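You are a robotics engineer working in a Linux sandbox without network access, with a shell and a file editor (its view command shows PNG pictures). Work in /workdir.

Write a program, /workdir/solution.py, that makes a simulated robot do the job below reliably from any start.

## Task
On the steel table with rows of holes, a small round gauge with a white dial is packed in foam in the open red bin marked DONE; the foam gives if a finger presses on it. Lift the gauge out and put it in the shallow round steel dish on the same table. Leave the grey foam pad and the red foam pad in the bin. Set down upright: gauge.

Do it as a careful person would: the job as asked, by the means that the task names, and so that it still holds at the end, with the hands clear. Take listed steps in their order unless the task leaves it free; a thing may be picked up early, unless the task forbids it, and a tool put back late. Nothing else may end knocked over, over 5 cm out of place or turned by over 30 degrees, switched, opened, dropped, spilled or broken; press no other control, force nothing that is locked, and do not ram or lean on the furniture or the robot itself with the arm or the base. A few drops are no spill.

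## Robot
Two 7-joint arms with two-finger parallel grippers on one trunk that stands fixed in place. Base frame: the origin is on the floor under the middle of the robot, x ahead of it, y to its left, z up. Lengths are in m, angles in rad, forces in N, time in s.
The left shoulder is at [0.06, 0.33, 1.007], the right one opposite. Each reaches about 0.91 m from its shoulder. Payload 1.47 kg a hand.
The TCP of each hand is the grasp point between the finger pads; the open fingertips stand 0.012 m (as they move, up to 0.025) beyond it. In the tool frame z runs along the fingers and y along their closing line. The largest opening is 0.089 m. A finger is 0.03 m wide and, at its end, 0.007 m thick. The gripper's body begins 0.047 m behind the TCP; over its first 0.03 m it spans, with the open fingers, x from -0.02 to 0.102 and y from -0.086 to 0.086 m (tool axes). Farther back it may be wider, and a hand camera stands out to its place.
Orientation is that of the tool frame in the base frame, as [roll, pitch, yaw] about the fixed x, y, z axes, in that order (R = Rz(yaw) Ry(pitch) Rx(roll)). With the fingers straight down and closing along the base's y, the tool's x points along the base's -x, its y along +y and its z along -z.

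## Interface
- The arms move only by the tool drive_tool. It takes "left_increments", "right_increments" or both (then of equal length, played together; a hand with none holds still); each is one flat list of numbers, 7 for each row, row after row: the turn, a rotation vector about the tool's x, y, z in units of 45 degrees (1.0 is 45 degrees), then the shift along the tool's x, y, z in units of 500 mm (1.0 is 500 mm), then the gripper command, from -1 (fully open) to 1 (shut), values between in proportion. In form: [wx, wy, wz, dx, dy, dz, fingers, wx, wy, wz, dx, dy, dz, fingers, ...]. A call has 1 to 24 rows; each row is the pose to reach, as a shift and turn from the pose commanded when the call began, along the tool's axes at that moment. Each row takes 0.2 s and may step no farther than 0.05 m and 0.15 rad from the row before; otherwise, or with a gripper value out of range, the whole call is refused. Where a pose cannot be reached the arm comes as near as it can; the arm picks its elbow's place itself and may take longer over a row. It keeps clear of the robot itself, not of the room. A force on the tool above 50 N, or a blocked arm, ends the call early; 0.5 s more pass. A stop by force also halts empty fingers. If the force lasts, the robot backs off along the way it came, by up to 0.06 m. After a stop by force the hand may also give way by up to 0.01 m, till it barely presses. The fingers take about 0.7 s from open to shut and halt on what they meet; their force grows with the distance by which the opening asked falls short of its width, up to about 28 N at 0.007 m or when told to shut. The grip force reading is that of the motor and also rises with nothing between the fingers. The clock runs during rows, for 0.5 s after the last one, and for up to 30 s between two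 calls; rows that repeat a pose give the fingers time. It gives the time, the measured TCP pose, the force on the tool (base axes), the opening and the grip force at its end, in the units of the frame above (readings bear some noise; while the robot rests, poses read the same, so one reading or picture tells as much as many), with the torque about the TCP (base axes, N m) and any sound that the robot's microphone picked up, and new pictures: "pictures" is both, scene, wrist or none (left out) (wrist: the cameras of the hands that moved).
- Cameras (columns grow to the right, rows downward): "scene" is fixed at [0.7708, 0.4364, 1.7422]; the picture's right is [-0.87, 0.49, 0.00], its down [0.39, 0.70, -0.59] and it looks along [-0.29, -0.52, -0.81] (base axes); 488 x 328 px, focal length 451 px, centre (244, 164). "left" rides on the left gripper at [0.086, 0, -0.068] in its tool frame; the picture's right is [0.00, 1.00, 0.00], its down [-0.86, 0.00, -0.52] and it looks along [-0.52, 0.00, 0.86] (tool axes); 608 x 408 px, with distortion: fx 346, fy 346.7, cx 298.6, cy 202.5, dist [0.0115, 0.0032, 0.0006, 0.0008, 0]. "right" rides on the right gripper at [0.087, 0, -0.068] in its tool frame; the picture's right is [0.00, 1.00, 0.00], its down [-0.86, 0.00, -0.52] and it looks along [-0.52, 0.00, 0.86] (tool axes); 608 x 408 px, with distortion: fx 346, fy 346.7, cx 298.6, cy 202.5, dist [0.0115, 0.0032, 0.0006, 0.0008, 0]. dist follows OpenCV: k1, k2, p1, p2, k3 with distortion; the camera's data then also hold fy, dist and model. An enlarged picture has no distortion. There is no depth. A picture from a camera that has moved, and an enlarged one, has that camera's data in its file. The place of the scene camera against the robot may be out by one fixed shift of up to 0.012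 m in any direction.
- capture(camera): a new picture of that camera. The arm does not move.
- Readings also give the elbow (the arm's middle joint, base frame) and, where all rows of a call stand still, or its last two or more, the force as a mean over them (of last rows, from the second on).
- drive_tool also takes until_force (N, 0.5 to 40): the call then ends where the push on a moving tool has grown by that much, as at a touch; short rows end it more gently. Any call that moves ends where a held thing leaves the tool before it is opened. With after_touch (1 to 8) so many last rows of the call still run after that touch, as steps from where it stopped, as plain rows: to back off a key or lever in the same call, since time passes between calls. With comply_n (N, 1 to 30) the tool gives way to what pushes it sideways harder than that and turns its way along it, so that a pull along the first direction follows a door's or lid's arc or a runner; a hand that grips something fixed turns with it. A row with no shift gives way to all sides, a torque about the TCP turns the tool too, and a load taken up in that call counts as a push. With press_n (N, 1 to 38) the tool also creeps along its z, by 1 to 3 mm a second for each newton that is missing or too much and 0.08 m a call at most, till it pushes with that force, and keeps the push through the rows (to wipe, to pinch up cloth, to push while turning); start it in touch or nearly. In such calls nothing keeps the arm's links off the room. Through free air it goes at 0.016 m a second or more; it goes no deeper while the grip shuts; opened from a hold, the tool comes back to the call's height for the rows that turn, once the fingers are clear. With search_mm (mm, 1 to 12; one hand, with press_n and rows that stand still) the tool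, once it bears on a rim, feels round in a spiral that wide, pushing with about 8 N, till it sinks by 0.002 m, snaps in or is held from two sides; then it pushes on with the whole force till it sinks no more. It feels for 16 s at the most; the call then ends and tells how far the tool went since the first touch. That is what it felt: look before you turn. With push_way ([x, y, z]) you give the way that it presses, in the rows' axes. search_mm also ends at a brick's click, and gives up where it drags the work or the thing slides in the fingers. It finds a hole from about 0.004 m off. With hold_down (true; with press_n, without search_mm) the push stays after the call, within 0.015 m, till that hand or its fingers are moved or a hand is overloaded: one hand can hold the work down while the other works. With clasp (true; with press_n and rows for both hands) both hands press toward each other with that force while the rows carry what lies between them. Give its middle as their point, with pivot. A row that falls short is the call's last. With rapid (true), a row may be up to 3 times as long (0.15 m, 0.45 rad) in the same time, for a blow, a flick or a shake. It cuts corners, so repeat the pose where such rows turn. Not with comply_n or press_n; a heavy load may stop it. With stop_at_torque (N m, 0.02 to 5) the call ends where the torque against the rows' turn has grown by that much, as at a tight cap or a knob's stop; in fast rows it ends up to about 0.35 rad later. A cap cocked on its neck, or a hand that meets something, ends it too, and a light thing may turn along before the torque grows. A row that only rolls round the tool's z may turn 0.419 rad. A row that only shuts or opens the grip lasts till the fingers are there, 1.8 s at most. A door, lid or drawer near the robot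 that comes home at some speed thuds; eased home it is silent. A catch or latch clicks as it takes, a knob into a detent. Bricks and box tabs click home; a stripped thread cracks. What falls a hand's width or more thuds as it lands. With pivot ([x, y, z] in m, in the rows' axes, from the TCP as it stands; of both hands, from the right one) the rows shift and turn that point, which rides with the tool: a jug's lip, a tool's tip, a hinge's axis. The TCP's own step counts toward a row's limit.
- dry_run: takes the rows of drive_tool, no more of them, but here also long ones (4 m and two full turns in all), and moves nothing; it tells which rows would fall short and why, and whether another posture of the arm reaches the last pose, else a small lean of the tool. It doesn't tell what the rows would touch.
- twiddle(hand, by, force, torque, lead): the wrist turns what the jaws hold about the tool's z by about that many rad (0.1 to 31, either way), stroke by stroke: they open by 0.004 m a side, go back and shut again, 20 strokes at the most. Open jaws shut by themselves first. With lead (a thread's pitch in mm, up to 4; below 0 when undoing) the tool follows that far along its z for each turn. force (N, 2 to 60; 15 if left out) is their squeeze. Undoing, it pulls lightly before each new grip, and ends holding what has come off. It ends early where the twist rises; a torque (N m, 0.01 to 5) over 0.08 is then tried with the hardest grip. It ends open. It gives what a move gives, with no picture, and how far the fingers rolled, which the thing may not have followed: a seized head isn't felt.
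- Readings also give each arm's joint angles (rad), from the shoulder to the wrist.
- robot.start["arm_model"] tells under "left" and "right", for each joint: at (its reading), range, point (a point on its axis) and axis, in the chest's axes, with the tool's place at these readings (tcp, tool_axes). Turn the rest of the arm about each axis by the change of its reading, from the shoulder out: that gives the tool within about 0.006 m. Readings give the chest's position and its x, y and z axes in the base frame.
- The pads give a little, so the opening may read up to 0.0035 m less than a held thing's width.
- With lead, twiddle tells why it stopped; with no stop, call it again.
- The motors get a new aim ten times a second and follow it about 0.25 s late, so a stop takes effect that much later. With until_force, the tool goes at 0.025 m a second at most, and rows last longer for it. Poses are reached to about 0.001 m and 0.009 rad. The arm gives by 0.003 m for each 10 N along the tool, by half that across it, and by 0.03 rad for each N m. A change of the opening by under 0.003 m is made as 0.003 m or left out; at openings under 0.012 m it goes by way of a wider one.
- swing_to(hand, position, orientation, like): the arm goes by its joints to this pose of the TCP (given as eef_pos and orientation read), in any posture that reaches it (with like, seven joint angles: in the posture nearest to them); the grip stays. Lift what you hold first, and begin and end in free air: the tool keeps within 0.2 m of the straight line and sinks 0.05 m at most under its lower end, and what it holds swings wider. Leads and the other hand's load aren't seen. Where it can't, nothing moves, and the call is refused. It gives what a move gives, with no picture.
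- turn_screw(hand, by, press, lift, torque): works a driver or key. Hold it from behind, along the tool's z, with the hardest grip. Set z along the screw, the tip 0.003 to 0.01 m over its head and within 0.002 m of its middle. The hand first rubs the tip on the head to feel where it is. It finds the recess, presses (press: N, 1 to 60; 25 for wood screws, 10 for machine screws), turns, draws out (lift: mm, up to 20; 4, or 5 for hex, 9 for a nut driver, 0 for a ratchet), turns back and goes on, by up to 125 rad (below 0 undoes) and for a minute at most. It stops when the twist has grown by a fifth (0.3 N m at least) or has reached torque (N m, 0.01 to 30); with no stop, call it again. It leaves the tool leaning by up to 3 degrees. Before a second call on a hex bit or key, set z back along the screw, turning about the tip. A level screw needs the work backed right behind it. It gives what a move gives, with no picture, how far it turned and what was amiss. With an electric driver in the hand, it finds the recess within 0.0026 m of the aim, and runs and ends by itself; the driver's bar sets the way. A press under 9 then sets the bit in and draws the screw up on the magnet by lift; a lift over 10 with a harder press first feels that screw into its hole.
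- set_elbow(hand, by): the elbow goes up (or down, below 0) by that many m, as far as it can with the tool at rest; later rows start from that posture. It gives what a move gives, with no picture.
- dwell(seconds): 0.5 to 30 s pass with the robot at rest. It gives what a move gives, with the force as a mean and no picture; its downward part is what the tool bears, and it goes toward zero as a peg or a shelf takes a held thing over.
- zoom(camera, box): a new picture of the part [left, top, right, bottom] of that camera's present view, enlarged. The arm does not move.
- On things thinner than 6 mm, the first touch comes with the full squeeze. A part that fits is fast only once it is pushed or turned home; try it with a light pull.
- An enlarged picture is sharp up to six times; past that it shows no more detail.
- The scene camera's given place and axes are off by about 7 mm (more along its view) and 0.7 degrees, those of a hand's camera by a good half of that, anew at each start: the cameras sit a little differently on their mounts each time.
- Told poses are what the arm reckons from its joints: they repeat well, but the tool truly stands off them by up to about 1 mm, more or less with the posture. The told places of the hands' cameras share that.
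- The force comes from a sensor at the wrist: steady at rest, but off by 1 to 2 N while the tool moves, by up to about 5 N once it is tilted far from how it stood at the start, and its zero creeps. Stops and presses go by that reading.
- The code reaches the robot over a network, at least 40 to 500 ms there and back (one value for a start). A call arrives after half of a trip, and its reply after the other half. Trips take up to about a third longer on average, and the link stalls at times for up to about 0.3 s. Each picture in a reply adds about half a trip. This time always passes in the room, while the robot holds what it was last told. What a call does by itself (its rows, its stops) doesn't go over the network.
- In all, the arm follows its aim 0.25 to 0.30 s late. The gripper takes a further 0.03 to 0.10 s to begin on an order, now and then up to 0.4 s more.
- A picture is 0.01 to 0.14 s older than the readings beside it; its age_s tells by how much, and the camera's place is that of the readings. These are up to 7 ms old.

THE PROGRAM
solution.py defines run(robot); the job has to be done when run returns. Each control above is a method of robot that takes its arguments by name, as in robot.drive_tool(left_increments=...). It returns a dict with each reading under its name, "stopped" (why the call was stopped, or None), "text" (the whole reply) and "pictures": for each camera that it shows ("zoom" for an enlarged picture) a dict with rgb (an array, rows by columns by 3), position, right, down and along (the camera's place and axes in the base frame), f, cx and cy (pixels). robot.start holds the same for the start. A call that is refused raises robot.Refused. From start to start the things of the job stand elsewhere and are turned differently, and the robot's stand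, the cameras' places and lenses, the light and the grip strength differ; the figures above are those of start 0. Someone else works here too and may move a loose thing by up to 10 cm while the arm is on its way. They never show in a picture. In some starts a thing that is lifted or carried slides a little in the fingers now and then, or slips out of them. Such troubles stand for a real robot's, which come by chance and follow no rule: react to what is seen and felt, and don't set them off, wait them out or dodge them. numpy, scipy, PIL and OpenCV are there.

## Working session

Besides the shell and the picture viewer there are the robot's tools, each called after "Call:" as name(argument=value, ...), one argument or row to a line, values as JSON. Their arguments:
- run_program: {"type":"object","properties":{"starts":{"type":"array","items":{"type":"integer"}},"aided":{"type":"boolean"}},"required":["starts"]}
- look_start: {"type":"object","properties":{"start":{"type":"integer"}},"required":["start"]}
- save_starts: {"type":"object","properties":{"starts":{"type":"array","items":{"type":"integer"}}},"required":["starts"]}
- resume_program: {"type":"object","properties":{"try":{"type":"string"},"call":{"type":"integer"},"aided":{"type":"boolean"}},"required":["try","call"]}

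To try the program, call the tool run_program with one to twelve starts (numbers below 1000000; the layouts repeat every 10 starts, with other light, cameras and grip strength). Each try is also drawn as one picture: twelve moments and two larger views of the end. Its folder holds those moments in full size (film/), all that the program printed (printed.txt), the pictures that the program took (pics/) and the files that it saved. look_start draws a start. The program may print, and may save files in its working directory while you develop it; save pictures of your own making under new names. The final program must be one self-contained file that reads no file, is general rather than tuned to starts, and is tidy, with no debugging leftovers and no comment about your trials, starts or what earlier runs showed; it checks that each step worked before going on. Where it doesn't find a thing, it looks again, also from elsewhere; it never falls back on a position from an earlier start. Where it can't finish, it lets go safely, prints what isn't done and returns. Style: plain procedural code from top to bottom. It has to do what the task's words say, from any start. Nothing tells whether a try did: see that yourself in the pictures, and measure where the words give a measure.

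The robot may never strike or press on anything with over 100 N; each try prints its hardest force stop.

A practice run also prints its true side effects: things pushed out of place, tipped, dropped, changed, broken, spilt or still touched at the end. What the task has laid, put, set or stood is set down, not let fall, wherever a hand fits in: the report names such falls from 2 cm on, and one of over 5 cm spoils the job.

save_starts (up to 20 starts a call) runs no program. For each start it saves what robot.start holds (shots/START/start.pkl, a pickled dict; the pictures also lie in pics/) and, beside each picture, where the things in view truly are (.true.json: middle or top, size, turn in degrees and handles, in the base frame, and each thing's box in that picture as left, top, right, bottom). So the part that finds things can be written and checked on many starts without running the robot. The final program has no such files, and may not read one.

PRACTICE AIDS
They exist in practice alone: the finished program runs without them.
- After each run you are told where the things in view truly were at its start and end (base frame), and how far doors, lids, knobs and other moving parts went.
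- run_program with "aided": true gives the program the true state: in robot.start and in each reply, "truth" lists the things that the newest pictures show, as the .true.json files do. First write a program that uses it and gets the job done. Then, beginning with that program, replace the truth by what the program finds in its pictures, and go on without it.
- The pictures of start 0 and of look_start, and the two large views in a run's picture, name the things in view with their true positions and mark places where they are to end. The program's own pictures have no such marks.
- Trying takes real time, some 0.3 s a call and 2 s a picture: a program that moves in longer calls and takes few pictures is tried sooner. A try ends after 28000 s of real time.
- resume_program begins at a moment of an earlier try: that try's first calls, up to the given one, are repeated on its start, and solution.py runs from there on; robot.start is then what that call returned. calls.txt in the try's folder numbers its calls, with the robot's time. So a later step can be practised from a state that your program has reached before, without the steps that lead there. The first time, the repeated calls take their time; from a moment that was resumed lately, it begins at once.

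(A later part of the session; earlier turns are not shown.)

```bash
    guess, last, set_gently = np.array([*world['bin'][:2], TABLE + BIN_FLOOR + HALF_GAUGE]), None, False
    for attempt in range(10):
        gauge = locate_gauge(arm, world, guess)
        if gauge is None:
            return 'the gauge was not found, so it is not in the dish'
        if attempt:
            look_for_dish(arm, world)
        if set_gently and stands_in_dish(world, gauge):
            return None
        plan = plan_pick(arm, world, gauge)
        if plan is None:
            return 'there is no room to grip the gauge and stand it in the dish'
        pose, held, width, to_dish = plan
        DEBUG('plan', gauge, plan)
        recheck = last is None or np.linalg.norm(gauge[:3] - last[:3]) > 0.005
        last, set_gently, arm['lost_at'] = gauge, False, gauge[:3]
        held = take(arm, world, gauge, pose, held, width, recheck)
        if held is not None:
            places = None if to_dish else table_places(world)
            if grip_offset(held, width)[2] > 0.02 and gauge[5] > 0.99 and attempt < 4:
                print('The gauge has slid to the fingertips; setting it back for a new grip.')
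                places = [(0.0, gauge)]
            left = set_down(arm, world, held, width, places)
            set_gently = left is not None
            if set_gently and places is None:
                left = gauge_near(arm, world, left)
                update_dish(world, without_hand(hand_view(arm), arm['now']))
                if left is not None and stands_in_dish(world, left):
                    return None
        guess = np.array([*arm['lost_at'][:2], TABLE + 0.03])
    return 'the gauge does not stand in the dish after many attempts'


def run(robot):
    arm = {'robot': robot, 'now': robot.start, 'opening': WIDEST, 'offset': np.zeros(3), 'offset_fit': 0.4}
    try:
        undone = do_job(arm)
    except robot.Refused as refusal:
        undone = f'the gauge may not be in the dish, since a move was refused ({refusal})'
        if arm['opening'] == 0:
            put_down_here(arm, arm['now']['left_grip_width'])
    print(f'Not done: {undone}.' if undone else 'The gauge stands upright in the dish.')
E
cat > p_debug.py <<'E'


import pickle, time
LOG = []
def DEBUG(kind, gauge, extra):
    truth = next((t for r in LOG[::-1] for t in (r.get('truth') or []) if 'gauge' in t['name']), None)
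    err = truth and (np.round((gauge[:3] - truth['centre']) * 1e3).tolist(), truth['tilt'])
    if kind == 'plan':
        (tcp, axes), held, width, to_dish = extra
        sw, tw = swing_and_twist(tcp, axes)
        extra = f"z {tcp[2]:.3f} lean {np.degrees(np.linalg.norm(sw)):.0f} twist {np.degrees(tw):.0f} beta {np.degrees(np.arctan2(-held[3], -held[5])):.0f} off {np.round(grip_offset(held, width) * 1e3).tolist()} w {width} dish {to_dish}"
    else:
        extra = np.round(np.array(extra, float), 3).tolist()
    line = f"{kind} t{LOG[-1].get('clock', 0):.0f} {np.round(gauge[:3], 3).tolist()} tilt {np.degrees(np.arccos(np.clip(gauge[5], -1, 1))):.0f} {extra} {err or ''}"
    open('debug.txt', 'a').write(line + '\n')
class Spy:
    def __init__(self, robot):
        self.robot, self.start, self.Refused = robot, robot.start, robot.Refused
        LOG.append(robot.start)
    def __getattr__(self, name):
        def call(**kw):
            r = getattr(self.robot, name)(**kw)
            if name == 'dry_run':
                if 'short' in r['text']: open('debug.txt', 'a').write('dry ' + r['text'][:150] + '\n')
            else:
                LOG.append(r)
                if r.get('stopped'): open('debug.txt', 'a').write(f"stop t{r['clock']} {r['stopped'][:60]} F {r['left_contact_force']}\n")
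            return r
        return call
_run = run
def run(robot):
    try: _run(Spy(robot))
    finally: pickle.dump(LOG, open('log.pkl', 'wb'))
E
cat > mk.sh <<'E'
#!/bin/bash
# mk.sh dev|final
cat p_head.py p_see.py p_gauge.py p_dish.py p_plan.py p_run.py > solution.py
if [ "$1" = final ]; then sed -i '/^ *DEBUG(/d' solution.py; else cat p_debug.py $2 >> solution.py; fi
python -m py_compile solution.py && wc -l solution.py
E
chmod +x mk.sh; ./mk.sh dev
cat > pdev.py <<'E'
from dev import *
import time
for f in ('p_head.py','p_see.py','p_gauge.py','p_dish.py','p_plan.py','p_run.py'): exec(open(f).read())
def DEBUG(*a): pass
def draw(view,g,scale=3,size=200):
    im=cv2.resize(view['rgb'],None,fx=scale,fy=scale,interpolation=cv2.INTER_CUBIC)
    im=cv2.copyMakeBorder(im,*[900]*4,cv2.BORDER_CONSTANT)
    for c,w in zip(*pixels(view,gauge_shell(g))): cv2.circle(im,(int((c+.5)*scale)+900,int((w+.5)*scale)+900),3,(0,255,0),-1)
    c,w=pixels(view,g[:3]); c=int(np.clip(c,0,608)*scale)+900; w=int(np.clip(w,0,408)*scale)+900
    h=int(0.05*view['f']/np.linalg.norm(g[:3]-view['position'])*scale)
    return cv2.resize(im[w-h:w+h,c-h:c+h],(size,size),interpolation=cv2.INTER_AREA)
def tilt(g): return np.degrees(np.arccos(np.clip(unit(g[3:])[2],-1,1)))
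def binof(r): 
    T=tr(r,'bin'); return np.array([*T['centre'][:2],np.radians(T['yaw']+90)])
def uv(P,b): d=np.asarray(P)[:2]-b[:2]; return np.round([(d[0]+d[1])/2**.5,(d[0]-d[1])/2**.5],3).tolist()
def xy(u,v,b,z=0.9): return np.array([b[0]+(u+v)/2**.5,b[1]+(u-v)/2**.5,z])
def cview(r,off):
    v=view_of(r['pictures']['left']); v['position']=v['position']+pose_of(r)[1]@off; return v
def true_world(r):
    b=binof(r); w={'bin':b,'dish':np.array([*tr(r,'dish')['centre'][:2],0.928]),'failed':[],'red':np.array([xy(.25+a,-.03+c,b)[:2] for a in(-.015,.015) for c in (-.015,.015)])}
    set_frame(w,[xy(-.03,.268,b,.908),xy(.307,.216,b,.908)]); return w
def show(plan):
    if plan is None: return None
    (tcp,axes),held,width,to_dish=plan; sw,tw=swing_and_twist(tcp,axes)
    return f"z {tcp[2]:.3f} lean {np.degrees(np.linalg.norm(sw)):.0f} twist {np.degrees(tw):.0f} beta {np.degrees(np.arctan2(-held[3],-held[5])):.0f} off {np.round(grip_offset(held,width)*1e3).tolist()} w {width} dish {to_dish}"
E
cat > t.py <<'E'
exec(open('pdev.py').read())
def in_reach(arm,poses): return True
for i in range(10):
    s=start(i); w=true_world(s); g=np.r_[tr(s,'gauge')['centre'],UP]
    t0=time.time(); p=plan_pick(None,w,g); o=placings(w,dish_places(w),p[1][None],p[2])[0]
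    print(i,show(p),'| put',round(o[0],2),np.degrees(swing_and_twist(*o[1])[1]).round(),(o[3][:2]-w['dish'][:2]).round(3),round(time.time()-t0,1))
    print('    views',[(np.degrees(swing_and_twist(*q)[1]).round(),np.degrees(np.linalg.norm(swing_and_twist(*q)[0])).round(),q[0][2].round(2)) for q in two_viewpoints(w,g[:3],[])])
E
python t.py
```

```text
1087 solution.py
0 z 0.964 lean 16 twist 0 beta 16 off [6.0, 0.0, 10.0] w 0.044 dish True | put 0.76 -3.0 [-0.024  0.018] 1.4
    views [(np.float64(65.0), np.float64(3.0), np.float64(1.06)), (np.float64(6.0), np.float64(3.0), np.float64(1.06))]
1 z 0.964 lean 16 twist 2 beta 16 off [6.0, 0.0, 10.0] w 0.044 dish True | put 0.75 1.0 [-0.024  0.018] 1.4
    views [(np.float64(65.0), np.float64(3.0), np.float64(1.06)), (np.float64(6.0), np.float64(3.0), np.float64(1.06))]
2 z 0.963 lean 16 twist -6 beta 16 off [0.0, 0.0, 10.0] w 0.044 dish True | put 0.76 3.0 [-0.024  0.018] 1.4
    views [(np.float64(65.0), np.float64(3.0), np.float64(1.06)), (np.float64(6.0), np.float64(3.0), np.float64(1.06))]
3 z 0.963 lean 16 twist -4 beta 16 off [0.0, 0.0, 10.0] w 0.044 dish True | put 0.75 1.0 [-0.024  0.018] 1.4
    views [(np.float64(65.0), np.float64(3.0), np.float64(1.06)), (np.float64(6.0), np.float64(3.0), np.float64(1.06))]
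4 z 0.961 lean 16 twist -6 beta 16 off [-6.0, 0.0, 10.0] w 0.044 dish True | put 0.38 -1.0 [-0.012  0.009] 1.4
    views [(np.float64(65.0), np.float64(3.0), np.float64(1.06)), (np.float64(6.0), np.float64(3.0), np.float64(1.06))]
5 z 0.953 lean 4 twist 2 beta 4 off [0.0, 0.0, 0.0] w 0.044 dish True | put 0.0 -1.0 [0. 0.] 1.4
    views [(np.float64(65.0), np.float64(3.0), np.float64(1.06)), (np.float64(6.0), np.float64(3.0), np.float64(1.06))]
6 z 0.963 lean 16 twist -4 beta 16 off [0.0, 0.0, 10.0] w 0.044 dish True | put 0.76 -1.0 [-0.024  0.018] 1.2
    views [(np.float64(65.0), np.float64(3.0), np.float64(1.06)), (np.float64(6.0), np.float64(3.0), np.float64(1.06))]
7 z 0.963 lean 16 twist -2 beta 16 off [0.0, 0.0, 10.0] w 0.044 dish True | put 0.82 -3.0 [-0.024  0.018] 1.3
    views [(np.float64(65.0), np.float64(3.0), np.float64(1.06)), (np.float64(6.0), np.float64(3.0), np.float64(1.06))]
8 z 0.953 lean 10 twist -4 beta 10 off [0.0, 0.0, 0.0] w 0.044 dish True | put 0.05 9.0 [0. 0.] 1.4
    views [(np.float64(65.0), np.float64(3.0), np.float64(1.06)), (np.float64(6.0), np.float64(3.0), np.float64(1.06))]
9 z 0.953 lean 10 twist -6 beta 10 off [0.0, 0.0, 0.0] w 0.044 dish True | put 0.01 7.0 [0. 0.] 1.4
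    views [(np.float64(65.0), np.float64(3.0), np.float64(1.06)), (np.float64(6.0), np.float64(3.0), np.float64(1.06))]
```

```bash
cd /workdir && ls && cat mk.sh && wc -l p_*.py && cat p_head.py p_plan.py
```

```text
__pycache__
b0.png
b1.png
b2.png
big.py
dev.py
ex1.py
ex2.py
ex3.py
ex4.py
ex5.py
ex6.py
g.png
geo.py
grid.py
lastpics.py
lib0.py
m.png
m0.png
m1.png
m2.png
m3.png
m4.png
mk.sh
mont.py
p_debug.py
p_dish.py
p_gauge.py
p_head.py
p_plan.py
p_run.py
p_see.py
pdev.py
pics
rect.py
runs
shots
solution.py
start0
t.py
t2.py
tab.py
tri.py
#!/bin/bash
# mk.sh dev|final
cat p_head.py p_see.py p_gauge.py p_dish.py p_plan.py p_run.py > solution.py
if [ "$1" = final ]; then sed -i '/^ *DEBUG(/d' solution.py; else cat p_debug.py $2 >> solution.py; fi
python -m py_compile solution.py && wc -l solution.py
   33 p_debug.py
  123 p_dish.py
  130 p_gauge.py
   36 p_head.py
  215 p_plan.py
  388 p_run.py
  162 p_see.py
 1087 total
"""Lift the gauge out of its foam in the red bin and stand it upright in the steel dish, with the left arm.

A gauge is six numbers: its middle and the unit axis from foot to dial, in the base frame or, as `held`,
in tool axes. A pose is (TCP, matrix of the tool's axes). `arm` keeps the robot and its last reply,
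`world` what has been found on the table.
"""
import cv2
import numpy as np
from scipy import ndimage
from scipy.spatial import cKDTree
from scipy.spatial.transform import Rotation

# Sizes of the things, in m.
TABLE = 0.90
BIN_HALF_LENGTH, BIN_HALF_WIDTH, BIN_HEIGHT, BIN_FRONT, BIN_FLOOR = 0.085, 0.0525, 0.075, 0.042, 0.004
FOAM_GAP, GREY_FOAM, RED_FOAM = 0.026, 0.039, 0.026
DISH_RADIUS, DISH_HEIGHT = 0.072, 0.028
PLATE_HALF, PLATE_HEIGHT, POST_HEIGHT = 0.05, 0.008, 0.18
# The gauge as cylinders (radius, from, to) along its axis, counted from its middle.
FOOT, STEM, CASE = (0.0129, -0.029, -0.019), (0.0065, -0.019, 0.012), (0.022, 0.012, 0.028)
DIAL_RADIUS, HALF_GAUGE = 0.0206, 0.029

# The robot.
SHOULDER = np.array([0.06, 0.33, 1.007])
CAMERA = np.array([0.086, 0.0, -0.068])
FINGERS_DOWN = np.diag([-1.0, 1.0, -1.0])
WIDEST = 0.0887
# Corners of an open finger as its camera sees it, in tool axes, with y counted from the pad's face.
FINGER_OUTLINE = np.array([[0.014, 0.0095, 0.002], [0.014, 0.0095, 0.014], [0.014, 0.001, 0.013],
                           [-0.0153, 0.001, 0.0123], [-0.0153, 0.001, -0.012]])

UP = np.array([0.0, 0.0, 1.0])
CELL = 0.002                        # spacing of the search grids
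CLEAR = TABLE + BIN_HEIGHT + 0.01   # the hand travels above this height
LEAN = np.radians(22)               # the hand leans back by this much, away from the frame behind the dish
RANDOM = np.random.default_rng(0)


# ---------------------------------------------------------------- room for the hand

def hand_points(opening):
    """Points on the outside of the hand and wrist, in tool axes."""
    half, tip = opening / 2, finger_reach(opening)
    knuckle = 0.054 + 0.72 * half
    finger = [(half, tip), (half + 0.0095, tip), (half + 0.0105, tip / 2), (half + 0.011, 0), (half + 0.014, -0.01),
              (half + 0.016, -0.02), (half + 0.023, -0.03), (half + 0.03, -0.04), (knuckle, -0.058), (knuckle, -0.08)]
    camera = [(0.103, -0.057), (0.115, -0.078), (0.085, -0.068), (0.068, -0.079), (0.1, -0.1)]
    return np.array([(x, side * y, z) for side in (-1, 1) for y, z in finger for x in (-0.015, 0.015)]
                    + [(x, y, z) for x in (-0.03, 0.03) for y in (-0.05, 0, 0.05) for z in (-0.065, -0.14)]
                    + [(-0.058, y, z) for y in (-0.016, 0.016) for z in (-0.085, -0.135)]
                    + [(x, y, z) for y in (-0.021, 0.021) for x, z in camera]
                    + [(*(0.055 * level(turn))[:2], z) for turn in np.arange(8) * np.pi / 4 for z in (-0.17, -0.29)])


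def frame_room(world, points):
    """How far each point may still go toward the frame; low down there is room under it, between the posts."""
    allowed = 1.5 * np.maximum(TABLE + POST_HEIGHT - points[..., 2], 0)
    for post in world['posts']:
        allowed = np.minimum(allowed, 2 * np.maximum(abs((points - post) @ world['left']) - 0.028, 0))
    return allowed - 0.03 - (points - world['frame']) @ world['ahead']


def side_room(world, points):
    """How far each point may still go to the right: the hand keeps to its own side of the work."""
    return points @ world['left'] - world['right_limit']


def clearance(world, points, in_bin):
    """Least distance of each set of points from the table and all that stands on it, the foam apart."""
    height = points[..., 2]
    back, outside = bin_places(world['bin'], points)
    room = [height - TABLE - BIN_FLOOR * in_bin, frame_room(world, points) + 0.005, side_room(world, points),
            np.maximum(-outside - 0.003 if in_bin else outside, height - bin_rim(back))]
    for centre, radius, top in [(world['dish'], DISH_RADIUS, DISH_HEIGHT)] + [(post, 0.062, 0.014) for post in world['posts']]:
        room.append(np.maximum(np.linalg.norm((points - centre)[..., :2], axis=-1) - radius, height - TABLE - top))
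    red = height - TABLE - 0.07
    low = red < 0.03
    if len(world['red']):
        red[low] = np.maximum(red[low], cKDTree(world['red']).query(points[low][:, :2], distance_upper_bound=0.06)[0] - 0.02)
        room.append(red)
    return np.min(room, axis=(0, -1))


def foam_dent(world, points):
    """How deep each set of points would press into the foam."""
    back, outside = bin_places(world['bin'], points)
    top = TABLE + np.where(back > 0, GREY_FOAM, RED_FOAM)
    return np.max((top - points[..., 2]) * ((outside < -0.01) & (abs(back) > FOAM_GAP)), axis=-1, initial=0)


def swing_and_twist(tcp, axes):
    """The tool's lean as a rotation vector, and its turn about the upright, counted from the wrist's near stop."""
    turn = Rotation.from_matrix(axes @ FINGERS_DOWN)
    quaternion = turn.as_quat()
    twist = 2 * np.arctan2(quaternion[..., 2], quaternion[..., 3])
    swing = (turn * Rotation.from_rotvec(-np.multiply.outer(twist, UP))).as_rotvec()
    return swing, (twist - bearing(tcp) + 0.55) % (2 * np.pi) - 0.55


def bearing(point):
    """Heading from the shoulder to a point."""
    return np.arctan2(point[..., 1] - SHOULDER[1], point[..., 0] - SHOULDER[0])


def between(first, second, count):
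    """Poses from one to the other, turning the way round that the wrist allows."""
    (swing0, twist0), (swing1, twist1) = swing_and_twist(*first), swing_and_twist(*second)
    poses = []
    for share in np.linspace(0, 1, count + 1):
        tcp = first[0] + share * (second[0] - first[0])
        twist = Rotation.from_rotvec((bearing(tcp) + twist0 + share * (twist1 - twist0)) * UP)
        poses.append((tcp, (Rotation.from_rotvec(swing0 + share * (swing1 - swing0)) * twist).as_matrix() @ FINGERS_DOWN))
    return poses


def kept_clear(world, pose, points, floor):
    """The pose, shifted as needed to keep these points of the hand above the floor height and off the frame."""
    tcp, axes = pose
    around = points @ axes.T
    tcp = tcp + UP * max(floor - (tcp + around)[:, 2].min(), 0)
    tcp = tcp + world['left'] * max(-side_room(world, tcp + around).min(), 0)
    return tcp - world['ahead'] * max(-frame_room(world, tcp + around).min(), 0), axes


def way_out(axes):
    """The shift that takes open fingers up and back off the gauge, in their own plane."""
    rise = unit(UP - axes[..., 2:, 1] * axes[..., 1])
    return 0.1 * unit(rise - axes[..., 2])


# ---------------------------------------------------------------- choosing grips and places

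def grips():
    """Ways to hold the gauge, as (width, list of held): across the case, across the foot, and end to end."""
    def across(along, degrees):
        return [[aside + along * np.sin(slant), 0, beyond + along * np.cos(slant), -np.sin(slant), 0, -np.cos(slant)]
                for slant in LEAN + np.radians(degrees) for beyond in (0, 0.005, 0.01) for aside in (0, -0.006, 0.006)]
    ends = [[0, 0, beyond, 0, side, 0] for side in (-1, 1) for beyond in (0.005, 0.011)]
    return [(2 * CASE[0], np.array(across(0.02, np.arange(-126, 85, 6)))),
            (2 * FOOT[0], np.array(across(-0.024, np.arange(48, 270, 12)))),
            (2 * HALF_GAUGE, np.array(ends, float))]


def basis(axis, hint):
    side = unit(np.cross(axis, hint))
    return np.stack([axis, side, np.cross(axis, side)], axis=-1)


def postures(world, gauge, helds, width):
    """Poses of the open hand that have room with the gauge there, the best for each held: (cost, pose, held)."""
    rolls = Rotation.from_rotvec(np.outer(np.arange(36) * np.pi / 18, [1, 0, 0])).as_matrix()
    outer = basis(gauge[3:], UP + 0.001 * level(world['bin'][2])) @ rolls
    inner = basis(helds[:, 3:], np.cross([0, 1, 0], helds[:, 3:]) + [0.001, 0, 0])
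    axes = np.einsum('rij,hkj->hrik', outer, inner).reshape(-1, 3, 3)
    which = np.repeat(np.arange(len(helds)), len(rolls))
    tcp = gauge[:3] - np.einsum('nij,nj->ni', axes, helds[which, :3])
    lean = np.arccos(np.clip(-axes[:, 2, 2], -1, 1))
    twist = swing_and_twist(tcp, axes)[1]
    wrist_underside = tcp[:, 2] + 0.247 * np.cos(lean) - 0.125 * np.sin(lean)
    usable = (wrist_underside > CLEAR) & (twist > -0.3) & (twist < 5.4)
    if not usable.any():
        return []
    tcp, axes, which, lean, twist = tcp[usable], axes[usable], which[usable], lean[usable], twist[usable]

    points = tcp[:, None] + hand_points(width + 0.014) @ axes.transpose(0, 2, 1)
    in_bin = bin_places(world['bin'], gauge[:3])[1] < 0
    out = way_out(axes)[:, None]
    room = np.min([clearance(world, points + shift, in_bin) for shift in (0, 0.03 * UP, 0.3 * out, 0.6 * out, out)], axis=0)
    dent = foam_dent(world, points)
    cost = (60 * np.maximum(0.014 - room, 0) + 10 * dent + 60 * np.maximum(dent - 0.012, 0)
            + 1.5 * np.maximum(lean - 0.45, 0) ** 2 + 0.5 * abs(axes[:, 2, 1])
            + 0.12 * abs(twist) + 4 * np.minimum(twist, 0) ** 2)
    for failed in world['failed']:
        cost += 0.8 * ((np.linalg.norm(tcp - failed[0], axis=1) < 0.02) & (np.sum(axes * failed[1], axis=(1, 2)) > 2.9))
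    best = {}
    for i in np.argsort(cost):
        if room[i] > 0.002 and dent[i] < 0.022:
            best.setdefault(which[i], (cost[i], (tcp[i], axes[i]), helds[which[i]]))
    return list(best.values())


def standing(point):
    """A gauge that stands upright on this point."""
    return np.concatenate([point + HALF_GAUGE * UP, UP])


def dish_places(world):
    """Where the gauge may stand in the dish, as (cost, gauge): in the middle unless the frame is in the way."""
    return [(25 * back, standing(world['dish'] - back * world['ahead'])) for back in (0, 0.015, 0.03)]


def table_places(world):
    """Where a gauge in an awkward grip can be stood or laid on the bare table, to be taken anew."""
    known = np.array([[*world['bin'][:2], TABLE], world['dish'], *world['posts']])
    spots = RANDOM.dirichlet(np.full(len(known), 0.7), 300) @ known + 0.04 * RANDOM.uniform(-1, 1, (300, 1)) * world['left']
    spots[:, 2] = TABLE
    red = cKDTree(world['red']).query(spots[:, :2])[0] if len(world['red']) else np.ones(len(spots))
    room = np.min([bin_places(world['bin'], spots)[1], np.linalg.norm(spots - world['dish'], axis=1) - DISH_RADIUS + 0.02,
                   (world['frame'] - spots) @ world['ahead'] - 0.05, red - 0.02], axis=0)
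    places = []
    for _, spot in peaks(room[None], spots[None], 0.05, 3):
        places.append((0.0, standing(spot)))
        for way in (world['left'], -world['ahead'], unit(world['left'] - world['ahead']), unit(world['left'] + world['ahead'])):
            lying = np.concatenate([spot, unit(way + 0.21 * UP)])
            lying[2] += TABLE - underside(lying)
            places.append((0.6, lying))
    return places


def placings(world, places, helds, width):
    """Ways to set a held gauge on one of the places, cheapest first: (cost, pose, held, place)."""
    options = [(cost + extra, pose, held, place)
               for extra, place in places for cost, pose, held in postures(world, place, helds, width)]
    return sorted(options, key=lambda option: option[0])


def plan_pick(arm, world, gauge):
    """A grip on the gauge from which it can go to the dish, or else to the table: (pose, held, width, to_dish)."""
    takes = [(width, postures(world, gauge, helds, width)) for width, helds in grips()]
    for to_dish in (True, False):
        plans = []
        for width, options in takes[:1] if to_dish else takes:
            found = {held.tobytes(): (cost + grip_cost(held, width), pose) for cost, pose, held in options}
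            helds = sorted((held for _, _, held in options), key=lambda held: found[held.tobytes()][0])
            if helds:
                places = dish_places(world) if to_dish else table_places(world)
                for cost, put, held, _ in placings(world, places, np.array(helds[:400 if to_dish else 40]), width):
                    take_cost, take = found[held.tobytes()]
                    plans.append((cost + take_cost, take, put, held, width))
        refused = []
        for _, take, put, held, width in sorted(plans, key=lambda plan: plan[0]):
            if len(refused) < 10 and all(np.sum(take[1] * a) + np.sum(put[1] * b) < 5.95 for a, b in refused):
                if in_reach(arm, [(take[0] + way_out(take[1]), take[1]), take, (take[0] + 0.1 * UP, take[1]),
                                  (put[0] + 0.08 * UP, put[1]), put]):
                    return take, held, width, to_dish
                refused.append((take[1], put[1]))
        if gauge[5] > 0.99:
            break
    return None


def grip_offset(held, width):
    """Where the gripped part of the gauge lies from the TCP, in tool axes."""
    along = 0.02 if width == 2 * CASE[0] else -0.024 if width == 2 * FOOT[0] else 0.0
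    return held[:3] + along * held[3:]


def grip_cost(held, width):
    """Best is the case between the middles of the pads, with the hand leaning back a little."""
    slant = np.arctan2(-held[3], -held[5])
    return 25 * np.linalg.norm(grip_offset(held, width)) + (0.6 * min(abs(slant - LEAN), 0.6) if width == 2 * CASE[0] else 0.6)
```

```bash
cd /workdir && cat p_run.py p_debug.py pdev.py t.py
```

```text
# ---------------------------------------------------------------- moving

def rows_from(start, poses, opening):
    rows = []
    for tcp, axes in poses:
        rows += [*Rotation.from_matrix(start[1].T @ axes).as_rotvec() / (np.pi / 4),
                 *(tcp - start[0]) @ start[1] / 0.5, np.clip(1 - 2 * opening / WIDEST, -1, 1)]
    return [float(number) for number in rows]


def in_reach(arm, poses):
    """Whether the arm can go through these poses in turn."""
    start = pose_of(arm['now'])
    path = [pose for first, second in zip([start] + poses, poses) for pose in between(first, second, 4)[1:]]
    try:
        reply = arm['robot'].dry_run(left_increments=rows_from(start, path, arm['opening']))
    except arm['robot'].Refused:
        return False
    return 'fall short' not in reply['text']


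def angle_between(first, second):
    return Rotation.from_matrix(first[1].T @ second[1]).magnitude()


def drive(arm, poses, step, picture=False, **guard):
    """Go through the poses with so many m a row; False if the move was stopped."""
    start = pose_of(arm['now'])
    path = []
    for first, second in zip([start] + poses, poses):
        count = max(np.linalg.norm(second[0] - first[0]) / step, angle_between(first, second) / 0.12, 1)
        path += between(first, second, int(np.ceil(count)))[1:]
    while path:
        part, path = path[:22], path[22:]
        options = dict(guard, pictures='wrist') if picture and not path else guard
        arm['now'] = arm['robot'].drive_tool(left_increments=rows_from(start, part, arm['opening']), **options)
        if arm['now']['stopped'] or np.linalg.norm(pose_of(arm['now'])[0] - part[-1][0]) > 0.01:
            return False
        start = pose_of(arm['now'])
    return True


def travel(arm, world, goal, held=None):
    """Go to a pose over the things on the table and clear of the frame; False if the hand did not get there."""
    points, floor, step = hand_points(max(arm['opening'], arm['now']['left_grip_width'])), CLEAR, 0.03
    if held is not None:
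        points, floor, step = np.vstack([points, gauge_shell(held)]), CLEAR + 0.015, 0.02
    start = pose_of(arm['now'])
    turn = abs(swing_and_twist(*goal)[1] - swing_and_twist(*start)[1])
    count = max(np.linalg.norm(goal[0] - start[0]) / step, max(turn, angle_between(start, goal)) / 0.11, 1)
    path = [kept_clear(world, pose, points, floor) for pose in between(start, goal, int(np.ceil(count * 1.1)))]
    return drive(arm, path, step, picture=True) and angle_between(pose_of(arm['now']), path[-1]) < 0.06


def set_fingers(arm, opening):
    arm['opening'] = opening
    pose = pose_of(arm['now'])
    arm['now'] = arm['robot'].drive_tool(left_increments=rows_from(pose, [pose], opening))


def back_off(arm, width):
    """Let go and take the fingers away from the gauge."""
    set_fingers(arm, width + 0.018)
    tcp, axes = pose_of(arm['now'])
    drive(arm, [(tcp + way_out(axes), axes)], 0.01, picture=True)


# ---------------------------------------------------------------- looking

def hand_view(arm):
    """What the hand's camera shows now, from where that camera truly sits."""
    now = arm['now']
    pictures = now.get('pictures') or {}
    view = view_of(pictures['left'] if 'left' in pictures else arm['robot'].capture(camera='left')['pictures']['left'])
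    if arm['offset_fit'] < 0.8 and now['left_grip_width'] > WIDEST - 0.002:
        offset, fit = camera_offset(view, now)
        if fit > arm['offset_fit']:
            arm['offset'], arm['offset_fit'] = offset, fit
    return dict(view, position=view['position'] + pose_of(now)[1] @ arm['offset'])


def other_views(arm):
    """What the scene camera and the right hand's camera show now."""
    pictures = arm['now'].get('pictures') or {}
    return [view_of(pictures[name] if name in pictures else arm['robot'].capture(camera=name)['pictures'][name], slack)
            for name, slack in (('scene', 13), ('right', 7))]


def viewpoint(target, heading, slant, distance):
    """The pose in which the camera has the target just above its picture's middle, clear of the fingers."""
    axes = Rotation.from_euler('yz', [0.45 - slant, heading]).as_matrix() @ FINGERS_DOWN
    return target + distance * (np.cos(slant) * UP - np.sin(slant) * level(heading)) - axes @ CAMERA, axes


def look_from(arm, world, pose):
    arm['opening'] = WIDEST
    travel(arm, world, pose)
    return without_hand(hand_view(arm), arm['now'])


def set_frame(world, posts):
    """The frame stands along the line of its posts; without them it is taken to be right behind the dish."""
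    ahead = level(bearing(world['dish']))
    world.update(posts=posts, frame=world['dish'] + 0.04 * ahead, ahead=ahead)
    if len(posts) == 2:
        normal = unit(np.cross(UP, posts[1] - posts[0]))
        if abs(normal @ ahead) > 0.5:
            world.update(frame=posts[0], ahead=normal * np.sign(normal @ ahead))
    world['left'] = np.cross(UP, world['ahead'])
    world['right_limit'] = min(world['bin'][:2] @ world['left'][:2], world['dish'] @ world['left']) - 0.15


def survey(arm):
    """Find the bin, the dish, the frame and the other things on the table; None if bin or dish is missing."""
    tcp, axes = pose_of(arm['now'])
    near = tcp + 0.2 * level(0.0)
    views = other_views(arm) + [without_hand(hand_view(arm), arm['now'])]
    for turn in (-0.4, 0.4, None):
        bin_pose = find_bin(views[:2] + views[-1:], near, 0.4)
        if bin_pose is None:
            bin_pose = find_bin(views[-1:], near, 0.4)
        dish, rim = find_dish(views, near, 0.45)
        if bin_pose is not None and rim > 0.42:
            break
        if turn is None:
            return None
        drive(arm, [(tcp, Rotation.from_euler('yz', [-0.25, turn]).as_matrix() @ axes)], 0.03, picture=True)
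        views.append(without_hand(hand_view(arm), arm['now']))
    world = {'bin': bin_pose, 'dish': dish, 'failed': []}
    set_frame(world, [])
    for turn in (0.1, 0.5):
        views.append(look_from(arm, world, viewpoint(dish, bearing(dish) + turn, 0.75, 0.46)))
        posts = find_posts(views, dish, bin_pose)
        if len(posts) == 2:
            break
    update_dish(world, views[-1])
    set_frame(world, posts)
    world['red'] = red_things(views[-1], dish, bin_pose)
    return world


def update_dish(world, view):
    """Follow the dish if the view shows it well; False if the view does not bear out where it is thought to be."""
    here, rim_here = find_dish([view], world['dish'], 0.008)
    there, rim_there = find_dish([view], world['dish'], 0.13)
    if rim_there > max(0.4, rim_here + 0.1):
        world['dish'] = there
    elif rim_here > 0.4:
        world['dish'] = here
    return max(rim_here, rim_there - 0.15) > 0.25


def look_for_dish(arm, world, held=None):
    """Step back and look for the dish afresh."""
    pose = viewpoint(world['dish'], bearing(world['dish']) + 0.1, 0.65, 0.4)
    travel(arm, world, pose, held)
    return update_dish(world, without_hand(hand_view(arm), arm['now'], held))


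def two_viewpoints(world, target, used):
    """Two poses with a free sight of the target from different sides, other than those used before."""
    probes = target + [[0, 0, -0.012]] + 0.016 * level(np.arange(6) * np.pi / 3)
    points, options = hand_points(WIDEST), []
    for twist in np.arange(0.1, 5.3, 0.25):
        for slant in (0.2, 0.35, 0.5, 0.7, 0.9):
            for distance in (0.22, 0.3):
                pose = viewpoint(target, bearing(target) + twist, slant, distance)
                camera = pose[0] + pose[1] @ CAMERA
                if np.linalg.norm(kept_clear(world, pose, points, CLEAR)[0] - pose[0]) < 0.005:
                    hidden = bin_wall(world['bin'], camera, unit(probes - camera)) < np.linalg.norm(probes - camera, axis=1)
                    again = sum(np.linalg.norm(camera - other) < 0.06 for other in used)
                    cost = 0.2 * twist + 3 * hidden.mean() + 1.5 * abs(slant - 0.5) + 4 * distance + 0.7 * again
                    options.append((cost, pose, unit(camera - target)))
    if not options:
        return []
    first = min(options, key=lambda option: option[0])
    second = min(options, key=lambda option: option[0] + 4 * abs(np.linalg.norm(option[2] - first[2]) - 0.5))
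    return [second[1], first[1]]


def locate_gauge(arm, world, guess):
    """Look for the gauge, first at the guess, then wherever brass shows, then all round the bin; None if not found."""
    middle = np.array([*world['bin'][:2], TABLE + 0.025])
    toward_dish = (world['dish'] - middle) * [1, 1, 0]
    targets, used = [guess], []
    rounds = [middle, middle + 0.5 * toward_dish, middle + toward_dish + 0.025 * UP]
    rounds += [middle + left * world['left'] + ahead * world['ahead'] for left, ahead in ((0, 0.14), (0.2, 0), (0, -0.1))]
    for turn in range(12):
        target = (targets or rounds or [guess + 0]).pop(0)
        views = [look_from(arm, world, pose) for pose in two_viewpoints(world, target, used)]
        if not views:
            continue
        used += [view['position'] for view in views]
        world['bin'] = find_bin(views, world['bin'], 0.15, world['bin'])
        gauge = find_gauge(views, target, 0.25, world['bin'])
        if gauge is not None:
            matches = [match(view, gauge, world['bin']) for view in views]
            DEBUG('seen', gauge, matches)
            if min(matches) > 2.5 and np.mean(matches) > 3.5:
                return settled(gauge)
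            if max(matches) > 1.5 and turn % 3 != 2:
                targets.insert(0, np.array([*gauge[:2], np.clip(gauge[2], TABLE + 0.02, TABLE + 0.06)]))
                continue
        if not targets and turn < 6:
            hints = [point for view in views + other_views(arm) for point, along in gauge_hints(view, middle, 0.4) if along < 0]
            targets = sorted(hints, key=lambda point: np.linalg.norm(point - guess))[:1]
    return None


def gauge_in_hand(arm, held, width):
    """Where the gauge now sits between the fingers, or None if it is gone."""
    now = arm['now']
    if 'left the tool' in (now['stopped'] or '') or now['left_grip_width'] < 0.4 * width:
        return None
    pose, view = pose_of(now), hand_view(arm)
    expected, closing = to_base(pose, held), pose[1][:, 1]

    def between_pads(gauges):
        offsets = (gauges - expected).reshape(-1, 2, 3)
        return expected + (offsets - (offsets @ closing)[..., None] * closing).reshape(-1, 6)

    fits = np.array([fit_gauge([view], expected - [0, 0, sunk, 0, 0, 0], 0.005, 0.12, None, between_pads)
                     for sunk in (0, 0.014, 0.028)])
    gauge = fits[np.argmax(gauge_scores([view], fits, expected[:3] - 0.01 * UP, 0.065, 12000, 0.001, None))]
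    DEBUG('held', gauge, match(view, gauge))
    return to_tool(pose, gauge) if match(view, gauge) > 3 else held


def gauge_near(arm, world, gauge):
    """The gauge as the hand's camera now shows it close to where it is thought to be, or None."""
    view = without_hand(hand_view(arm), arm['now'])
    seen = fit_gauge([view], gauge, 0.003, 0.08, world['bin'])
    aside = np.cross(seen[:3] + 0.02 * seen[3:] - gauge[:3] - 0.02 * gauge[3:], unit(view['position'] - gauge[:3]))
    DEBUG('near', seen, (match(view, seen, world['bin']), np.linalg.norm(aside)))
    return seen if match(view, seen, world['bin']) > 2.5 and np.linalg.norm(aside) < 0.006 else None


def stands_in_dish(world, gauge):
    return (gauge[5] > np.cos(np.radians(10)) and np.linalg.norm((gauge[:3] - world['dish'])[:2]) < DISH_RADIUS - 0.025
            and TABLE + 0.005 < underside(gauge) < TABLE + DISH_HEIGHT + 0.015)


# ---------------------------------------------------------------- the job

def take(arm, world, gauge, pose, held, width, recheck):
    """Grip the gauge and lift it clear of the bin; how it is then held, or None."""
    tcp, axes = pose
    arm['opening'] = width + 0.014
    if not travel(arm, world, (tcp + way_out(axes), axes)):
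        world['failed'].append(pose)
        return None
    if recheck and gauge_near(arm, world, gauge) is None:
        print('The gauge is not where it was.')
        return None
    drive(arm, [(tcp + 0.7 * way_out(axes), axes), pose], 0.01, until_force=10)
    if np.linalg.norm(pose_of(arm['now'])[0] - tcp) < 0.008:
        set_fingers(arm, 0.0)
    if arm['opening'] > 0 or abs(arm['now']['left_grip_width'] - width) > 0.007:
        print('The fingers did not close on the gauge.')
        world['failed'].append(pose)
        back_off(arm, width)
        return None
    start = pose_of(arm['now'])
    held = np.array([*to_tool(start, gauge)[:3] * [1, 0, 1], *held[3:]])
    points = np.vstack([hand_points(width), gauge_shell(held)])
    rises = np.linspace(0, CLEAR + 0.02 - underside(gauge), 11)[1:]
    drive(arm, [kept_clear(world, (start[0] + rise * UP, start[1]), points, TABLE) for rise in rises], 0.0125, picture=True)
    return still_held(arm, held, width)


def still_held(arm, held, width):
    """How the gauge is held now; if it has slipped out, note where, open the fingers and give None."""
    arm['lost_at'] = to_base(pose_of(arm['now']), held)[:3]
    held = gauge_in_hand(arm, held, width)
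    if held is None:
        print('The gauge slipped out of the fingers.')
        arm['robot'].dwell(seconds=0.5)
        set_fingers(arm, width + 0.014)
    return held


def lower(arm, depth):
    """Lower the hand slowly until it touches; whether it did."""
    tcp, axes = pose_of(arm['now'])
    drive(arm, [(tcp - depth * UP, axes)], 0.002, picture=True, until_force=2.5)
    return bool(arm['now']['stopped'])


def set_down(arm, world, held, width, places):
    """Carry the gauge to one of the places, or to the dish if there are none, and let go once it rests there.

    Gives the gauge as it was left, or None if it was lost or could not be set down."""
    for _ in range(6):
        options = placings(world, places or dish_places(world), held[None], width)
        option = next((option for option in options[:4] if in_reach(arm, [(option[1][0] + 0.08 * UP, option[1][1]), option[1]])), None)
        if option is None:
            if places:
                break
            places = table_places(world)
            continue
        _, (tcp, axes), before, place = option
        dish = world['dish']
        short = 0.0 if places else 0.06
        travel(arm, world, (tcp + 0.07 * UP - short * level(bearing(tcp)), axes), held)
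        held = still_held(arm, held, width)
        if held is None:
            return None
        if not places:
            view = without_hand(hand_view(arm), arm['now'], held)
            if -view['along'][2] > 0.4 and not update_dish(world, view):
                look_for_dish(arm, world, held)
        if np.linalg.norm(world['dish'] - dish) > 0.01 or np.linalg.norm(held[3:] - before[3:]) > 0.07:
            continue
        tcp = place[:3] + (world['dish'] - dish) - axes @ held[:3]
        drive(arm, [(tcp + 0.04 * UP, axes), (tcp + 0.015 * UP, axes)], 0.01, until_force=4)
        for _ in range(3):
            touched = 'left the tool' in (arm['now']['stopped'] or '') or lower(arm, pose_of(arm['now'])[0][2] - tcp[2] + 0.015)
            held = still_held(arm, held, width)
            if held is None:
                return None
            gauge = to_base(pose_of(arm['now']), held)
            gap = underside(gauge) - underside(place)
            DEBUG('touch', gauge, (touched, gap))
            if touched and gap < 0.005 and gauge[3:] @ place[3:] > np.cos(np.radians(9)):
                back_off(arm, width)
                return gauge
            if not touched or gap < 0.005:
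                break
    put_down_here(arm, width)
    return None


def put_down_here(arm, width):
    """Let go safely: lower the gauge until it rests on something, then open."""
    for _ in range(2):
        lower(arm, pose_of(arm['now'])[0][2] - TABLE - 0.02)
    back_off(arm, width)


def do_job(arm):
    """Gives what is left undone, or None."""
    world = survey(arm)
    if world is None:
        return 'the red bin or the steel dish was not found, so the gauge was not moved'
    guess, last, set_gently = np.array([*world['bin'][:2], TABLE + BIN_FLOOR + HALF_GAUGE]), None, False
    for attempt in range(10):
        gauge = locate_gauge(arm, world, guess)
        if gauge is None:
            return 'the gauge was not found, so it is not in the dish'
        if attempt:
            look_for_dish(arm, world)
        if set_gently and stands_in_dish(world, gauge):
            return None
        plan = plan_pick(arm, world, gauge)
        if plan is None:
            return 'there is no room to grip the gauge and stand it in the dish'
        pose, held, width, to_dish = plan
        DEBUG('plan', gauge, plan)
        recheck = last is None or np.linalg.norm(gauge[:3] - last[:3]) > 0.005
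        last, set_gently, arm['lost_at'] = gauge, False, gauge[:3]
        held = take(arm, world, gauge, pose, held, width, recheck)
        if held is not None:
            places = None if to_dish else table_places(world)
            if grip_offset(held, width)[2] > 0.02 and gauge[5] > 0.99 and attempt < 4:
                print('The gauge has slid to the fingertips; setting it back for a new grip.')
                places = [(0.0, gauge)]
            left = set_down(arm, world, held, width, places)
            set_gently = left is not None
            if set_gently and places is None:
                left = gauge_near(arm, world, left)
                update_dish(world, without_hand(hand_view(arm), arm['now']))
                if left is not None and stands_in_dish(world, left):
                    return None
        guess = np.array([*arm['lost_at'][:2], TABLE + 0.03])
    return 'the gauge does not stand in the dish after many attempts'


def run(robot):
    arm = {'robot': robot, 'now': robot.start, 'opening': WIDEST, 'offset': np.zeros(3), 'offset_fit': 0.4}
    try:
        undone = do_job(arm)
    except robot.Refused as refusal:
        undone = f'the gauge may not be in the dish, since a move was refused ({refusal})'
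        if arm['opening'] == 0:
            put_down_here(arm, arm['now']['left_grip_width'])
    print(f'Not done: {undone}.' if undone else 'The gauge stands upright in the dish.')


import pickle, time
LOG = []
def DEBUG(kind, gauge, extra):
    truth = next((t for r in LOG[::-1] for t in (r.get('truth') or []) if 'gauge' in t['name']), None)
    err = truth and (np.round((gauge[:3] - truth['centre']) * 1e3).tolist(), truth['tilt'])
    if kind == 'plan':
        (tcp, axes), held, width, to_dish = extra
        sw, tw = swing_and_twist(tcp, axes)
        extra = f"z {tcp[2]:.3f} lean {np.degrees(np.linalg.norm(sw)):.0f} twist {np.degrees(tw):.0f} beta {np.degrees(np.arctan2(-held[3], -held[5])):.0f} off {np.round(grip_offset(held, width) * 1e3).tolist()} w {width} dish {to_dish}"
    else:
        extra = np.round(np.array(extra, float), 3).tolist()
    line = f"{kind} t{LOG[-1].get('clock', 0):.0f} {np.round(gauge[:3], 3).tolist()} tilt {np.degrees(np.arccos(np.clip(gauge[5], -1, 1))):.0f} {extra} {err or ''}"
    open('debug.txt', 'a').write(line + '\n')
class Spy:
    def __init__(self, robot):
        self.robot, self.start, self.Refused = robot, robot.start, robot.Refused
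        LOG.append(robot.start)
    def __getattr__(self, name):
        def call(**kw):
            r = getattr(self.robot, name)(**kw)
            if name == 'dry_run':
                if 'short' in r['text']: open('debug.txt', 'a').write('dry ' + r['text'][:150] + '\n')
            else:
                LOG.append(r)
                if r.get('stopped'): open('debug.txt', 'a').write(f"stop t{r['clock']} {r['stopped'][:60]} F {r['left_contact_force']}\n")
            return r
        return call
_run = run
def run(robot):
    try: _run(Spy(robot))
    finally: pickle.dump(LOG, open('log.pkl', 'wb'))
from dev import *
import time
for f in ('p_head.py','p_see.py','p_gauge.py','p_dish.py','p_plan.py','p_run.py'): exec(open(f).read())
def DEBUG(*a): pass
def draw(view,g,scale=3,size=200):
    im=cv2.resize(view['rgb'],None,fx=scale,fy=scale,interpolation=cv2.INTER_CUBIC)
    im=cv2.copyMakeBorder(im,*[900]*4,cv2.BORDER_CONSTANT)
    for c,w in zip(*pixels(view,gauge_shell(g))): cv2.circle(im,(int((c+.5)*scale)+900,int((w+.5)*scale)+900),3,(0,255,0),-1)
    c,w=pixels(view,g[:3]); c=int(np.clip(c,0,608)*scale)+900; w=int(np.clip(w,0,408)*scale)+900
    h=int(0.05*view['f']/np.linalg.norm(g[:3]-view['position'])*scale)
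    return cv2.resize(im[w-h:w+h,c-h:c+h],(size,size),interpolation=cv2.INTER_AREA)
def tilt(g): return np.degrees(np.arccos(np.clip(unit(g[3:])[2],-1,1)))
def binof(r): 
    T=tr(r,'bin'); return np.array([*T['centre'][:2],np.radians(T['yaw']+90)])
def uv(P,b): d=np.asarray(P)[:2]-b[:2]; return np.round([(d[0]+d[1])/2**.5,(d[0]-d[1])/2**.5],3).tolist()
def xy(u,v,b,z=0.9): return np.array([b[0]+(u+v)/2**.5,b[1]+(u-v)/2**.5,z])
def cview(r,off):
    v=view_of(r['pictures']['left']); v['position']=v['position']+pose_of(r)[1]@off; return v
def true_world(r):
    b=binof(r); w={'bin':b,'dish':np.array([*tr(r,'dish')['centre'][:2],0.928]),'failed':[],'red':np.array([xy(.25+a,-.03+c,b)[:2] for a in(-.015,.015) for c in (-.015,.015)])}
    set_frame(w,[xy(-.03,.268,b,.908),xy(.307,.216,b,.908)]); return w
def show(plan):
    if plan is None: return None
    (tcp,axes),held,width,to_dish=plan; sw,tw=swing_and_twist(tcp,axes)
    return f"z {tcp[2]:.3f} lean {np.degrees(np.linalg.norm(sw)):.0f} twist {np.degrees(tw):.0f} beta {np.degrees(np.arctan2(-held[3],-held[5])):.0f} off {np.round(grip_offset(held,width)*1e3).tolist()} w {width} dish {to_dish}"
exec(open('pdev.py').read())
def in_reach(arm,poses): return True
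for i in range(10):
    s=start(i); w=true_world(s); g=np.r_[tr(s,'gauge')['centre'],UP]
    t0=time.time(); p=plan_pick(None,w,g); o=placings(w,dish_places(w),p[1][None],p[2])[0]
    print(i,show(p),'| put',round(o[0],2),np.degrees(swing_and_twist(*o[1])[1]).round(),(o[3][:2]-w['dish'][:2]).round(3),round(time.time()-t0,1))
    print('    views',[(np.degrees(swing_and_twist(*q)[1]).round(),np.degrees(np.linalg.norm(swing_and_twist(*q)[0])).round(),q[0][2].round(2)) for q in two_viewpoints(w,g[:3],[])])
```

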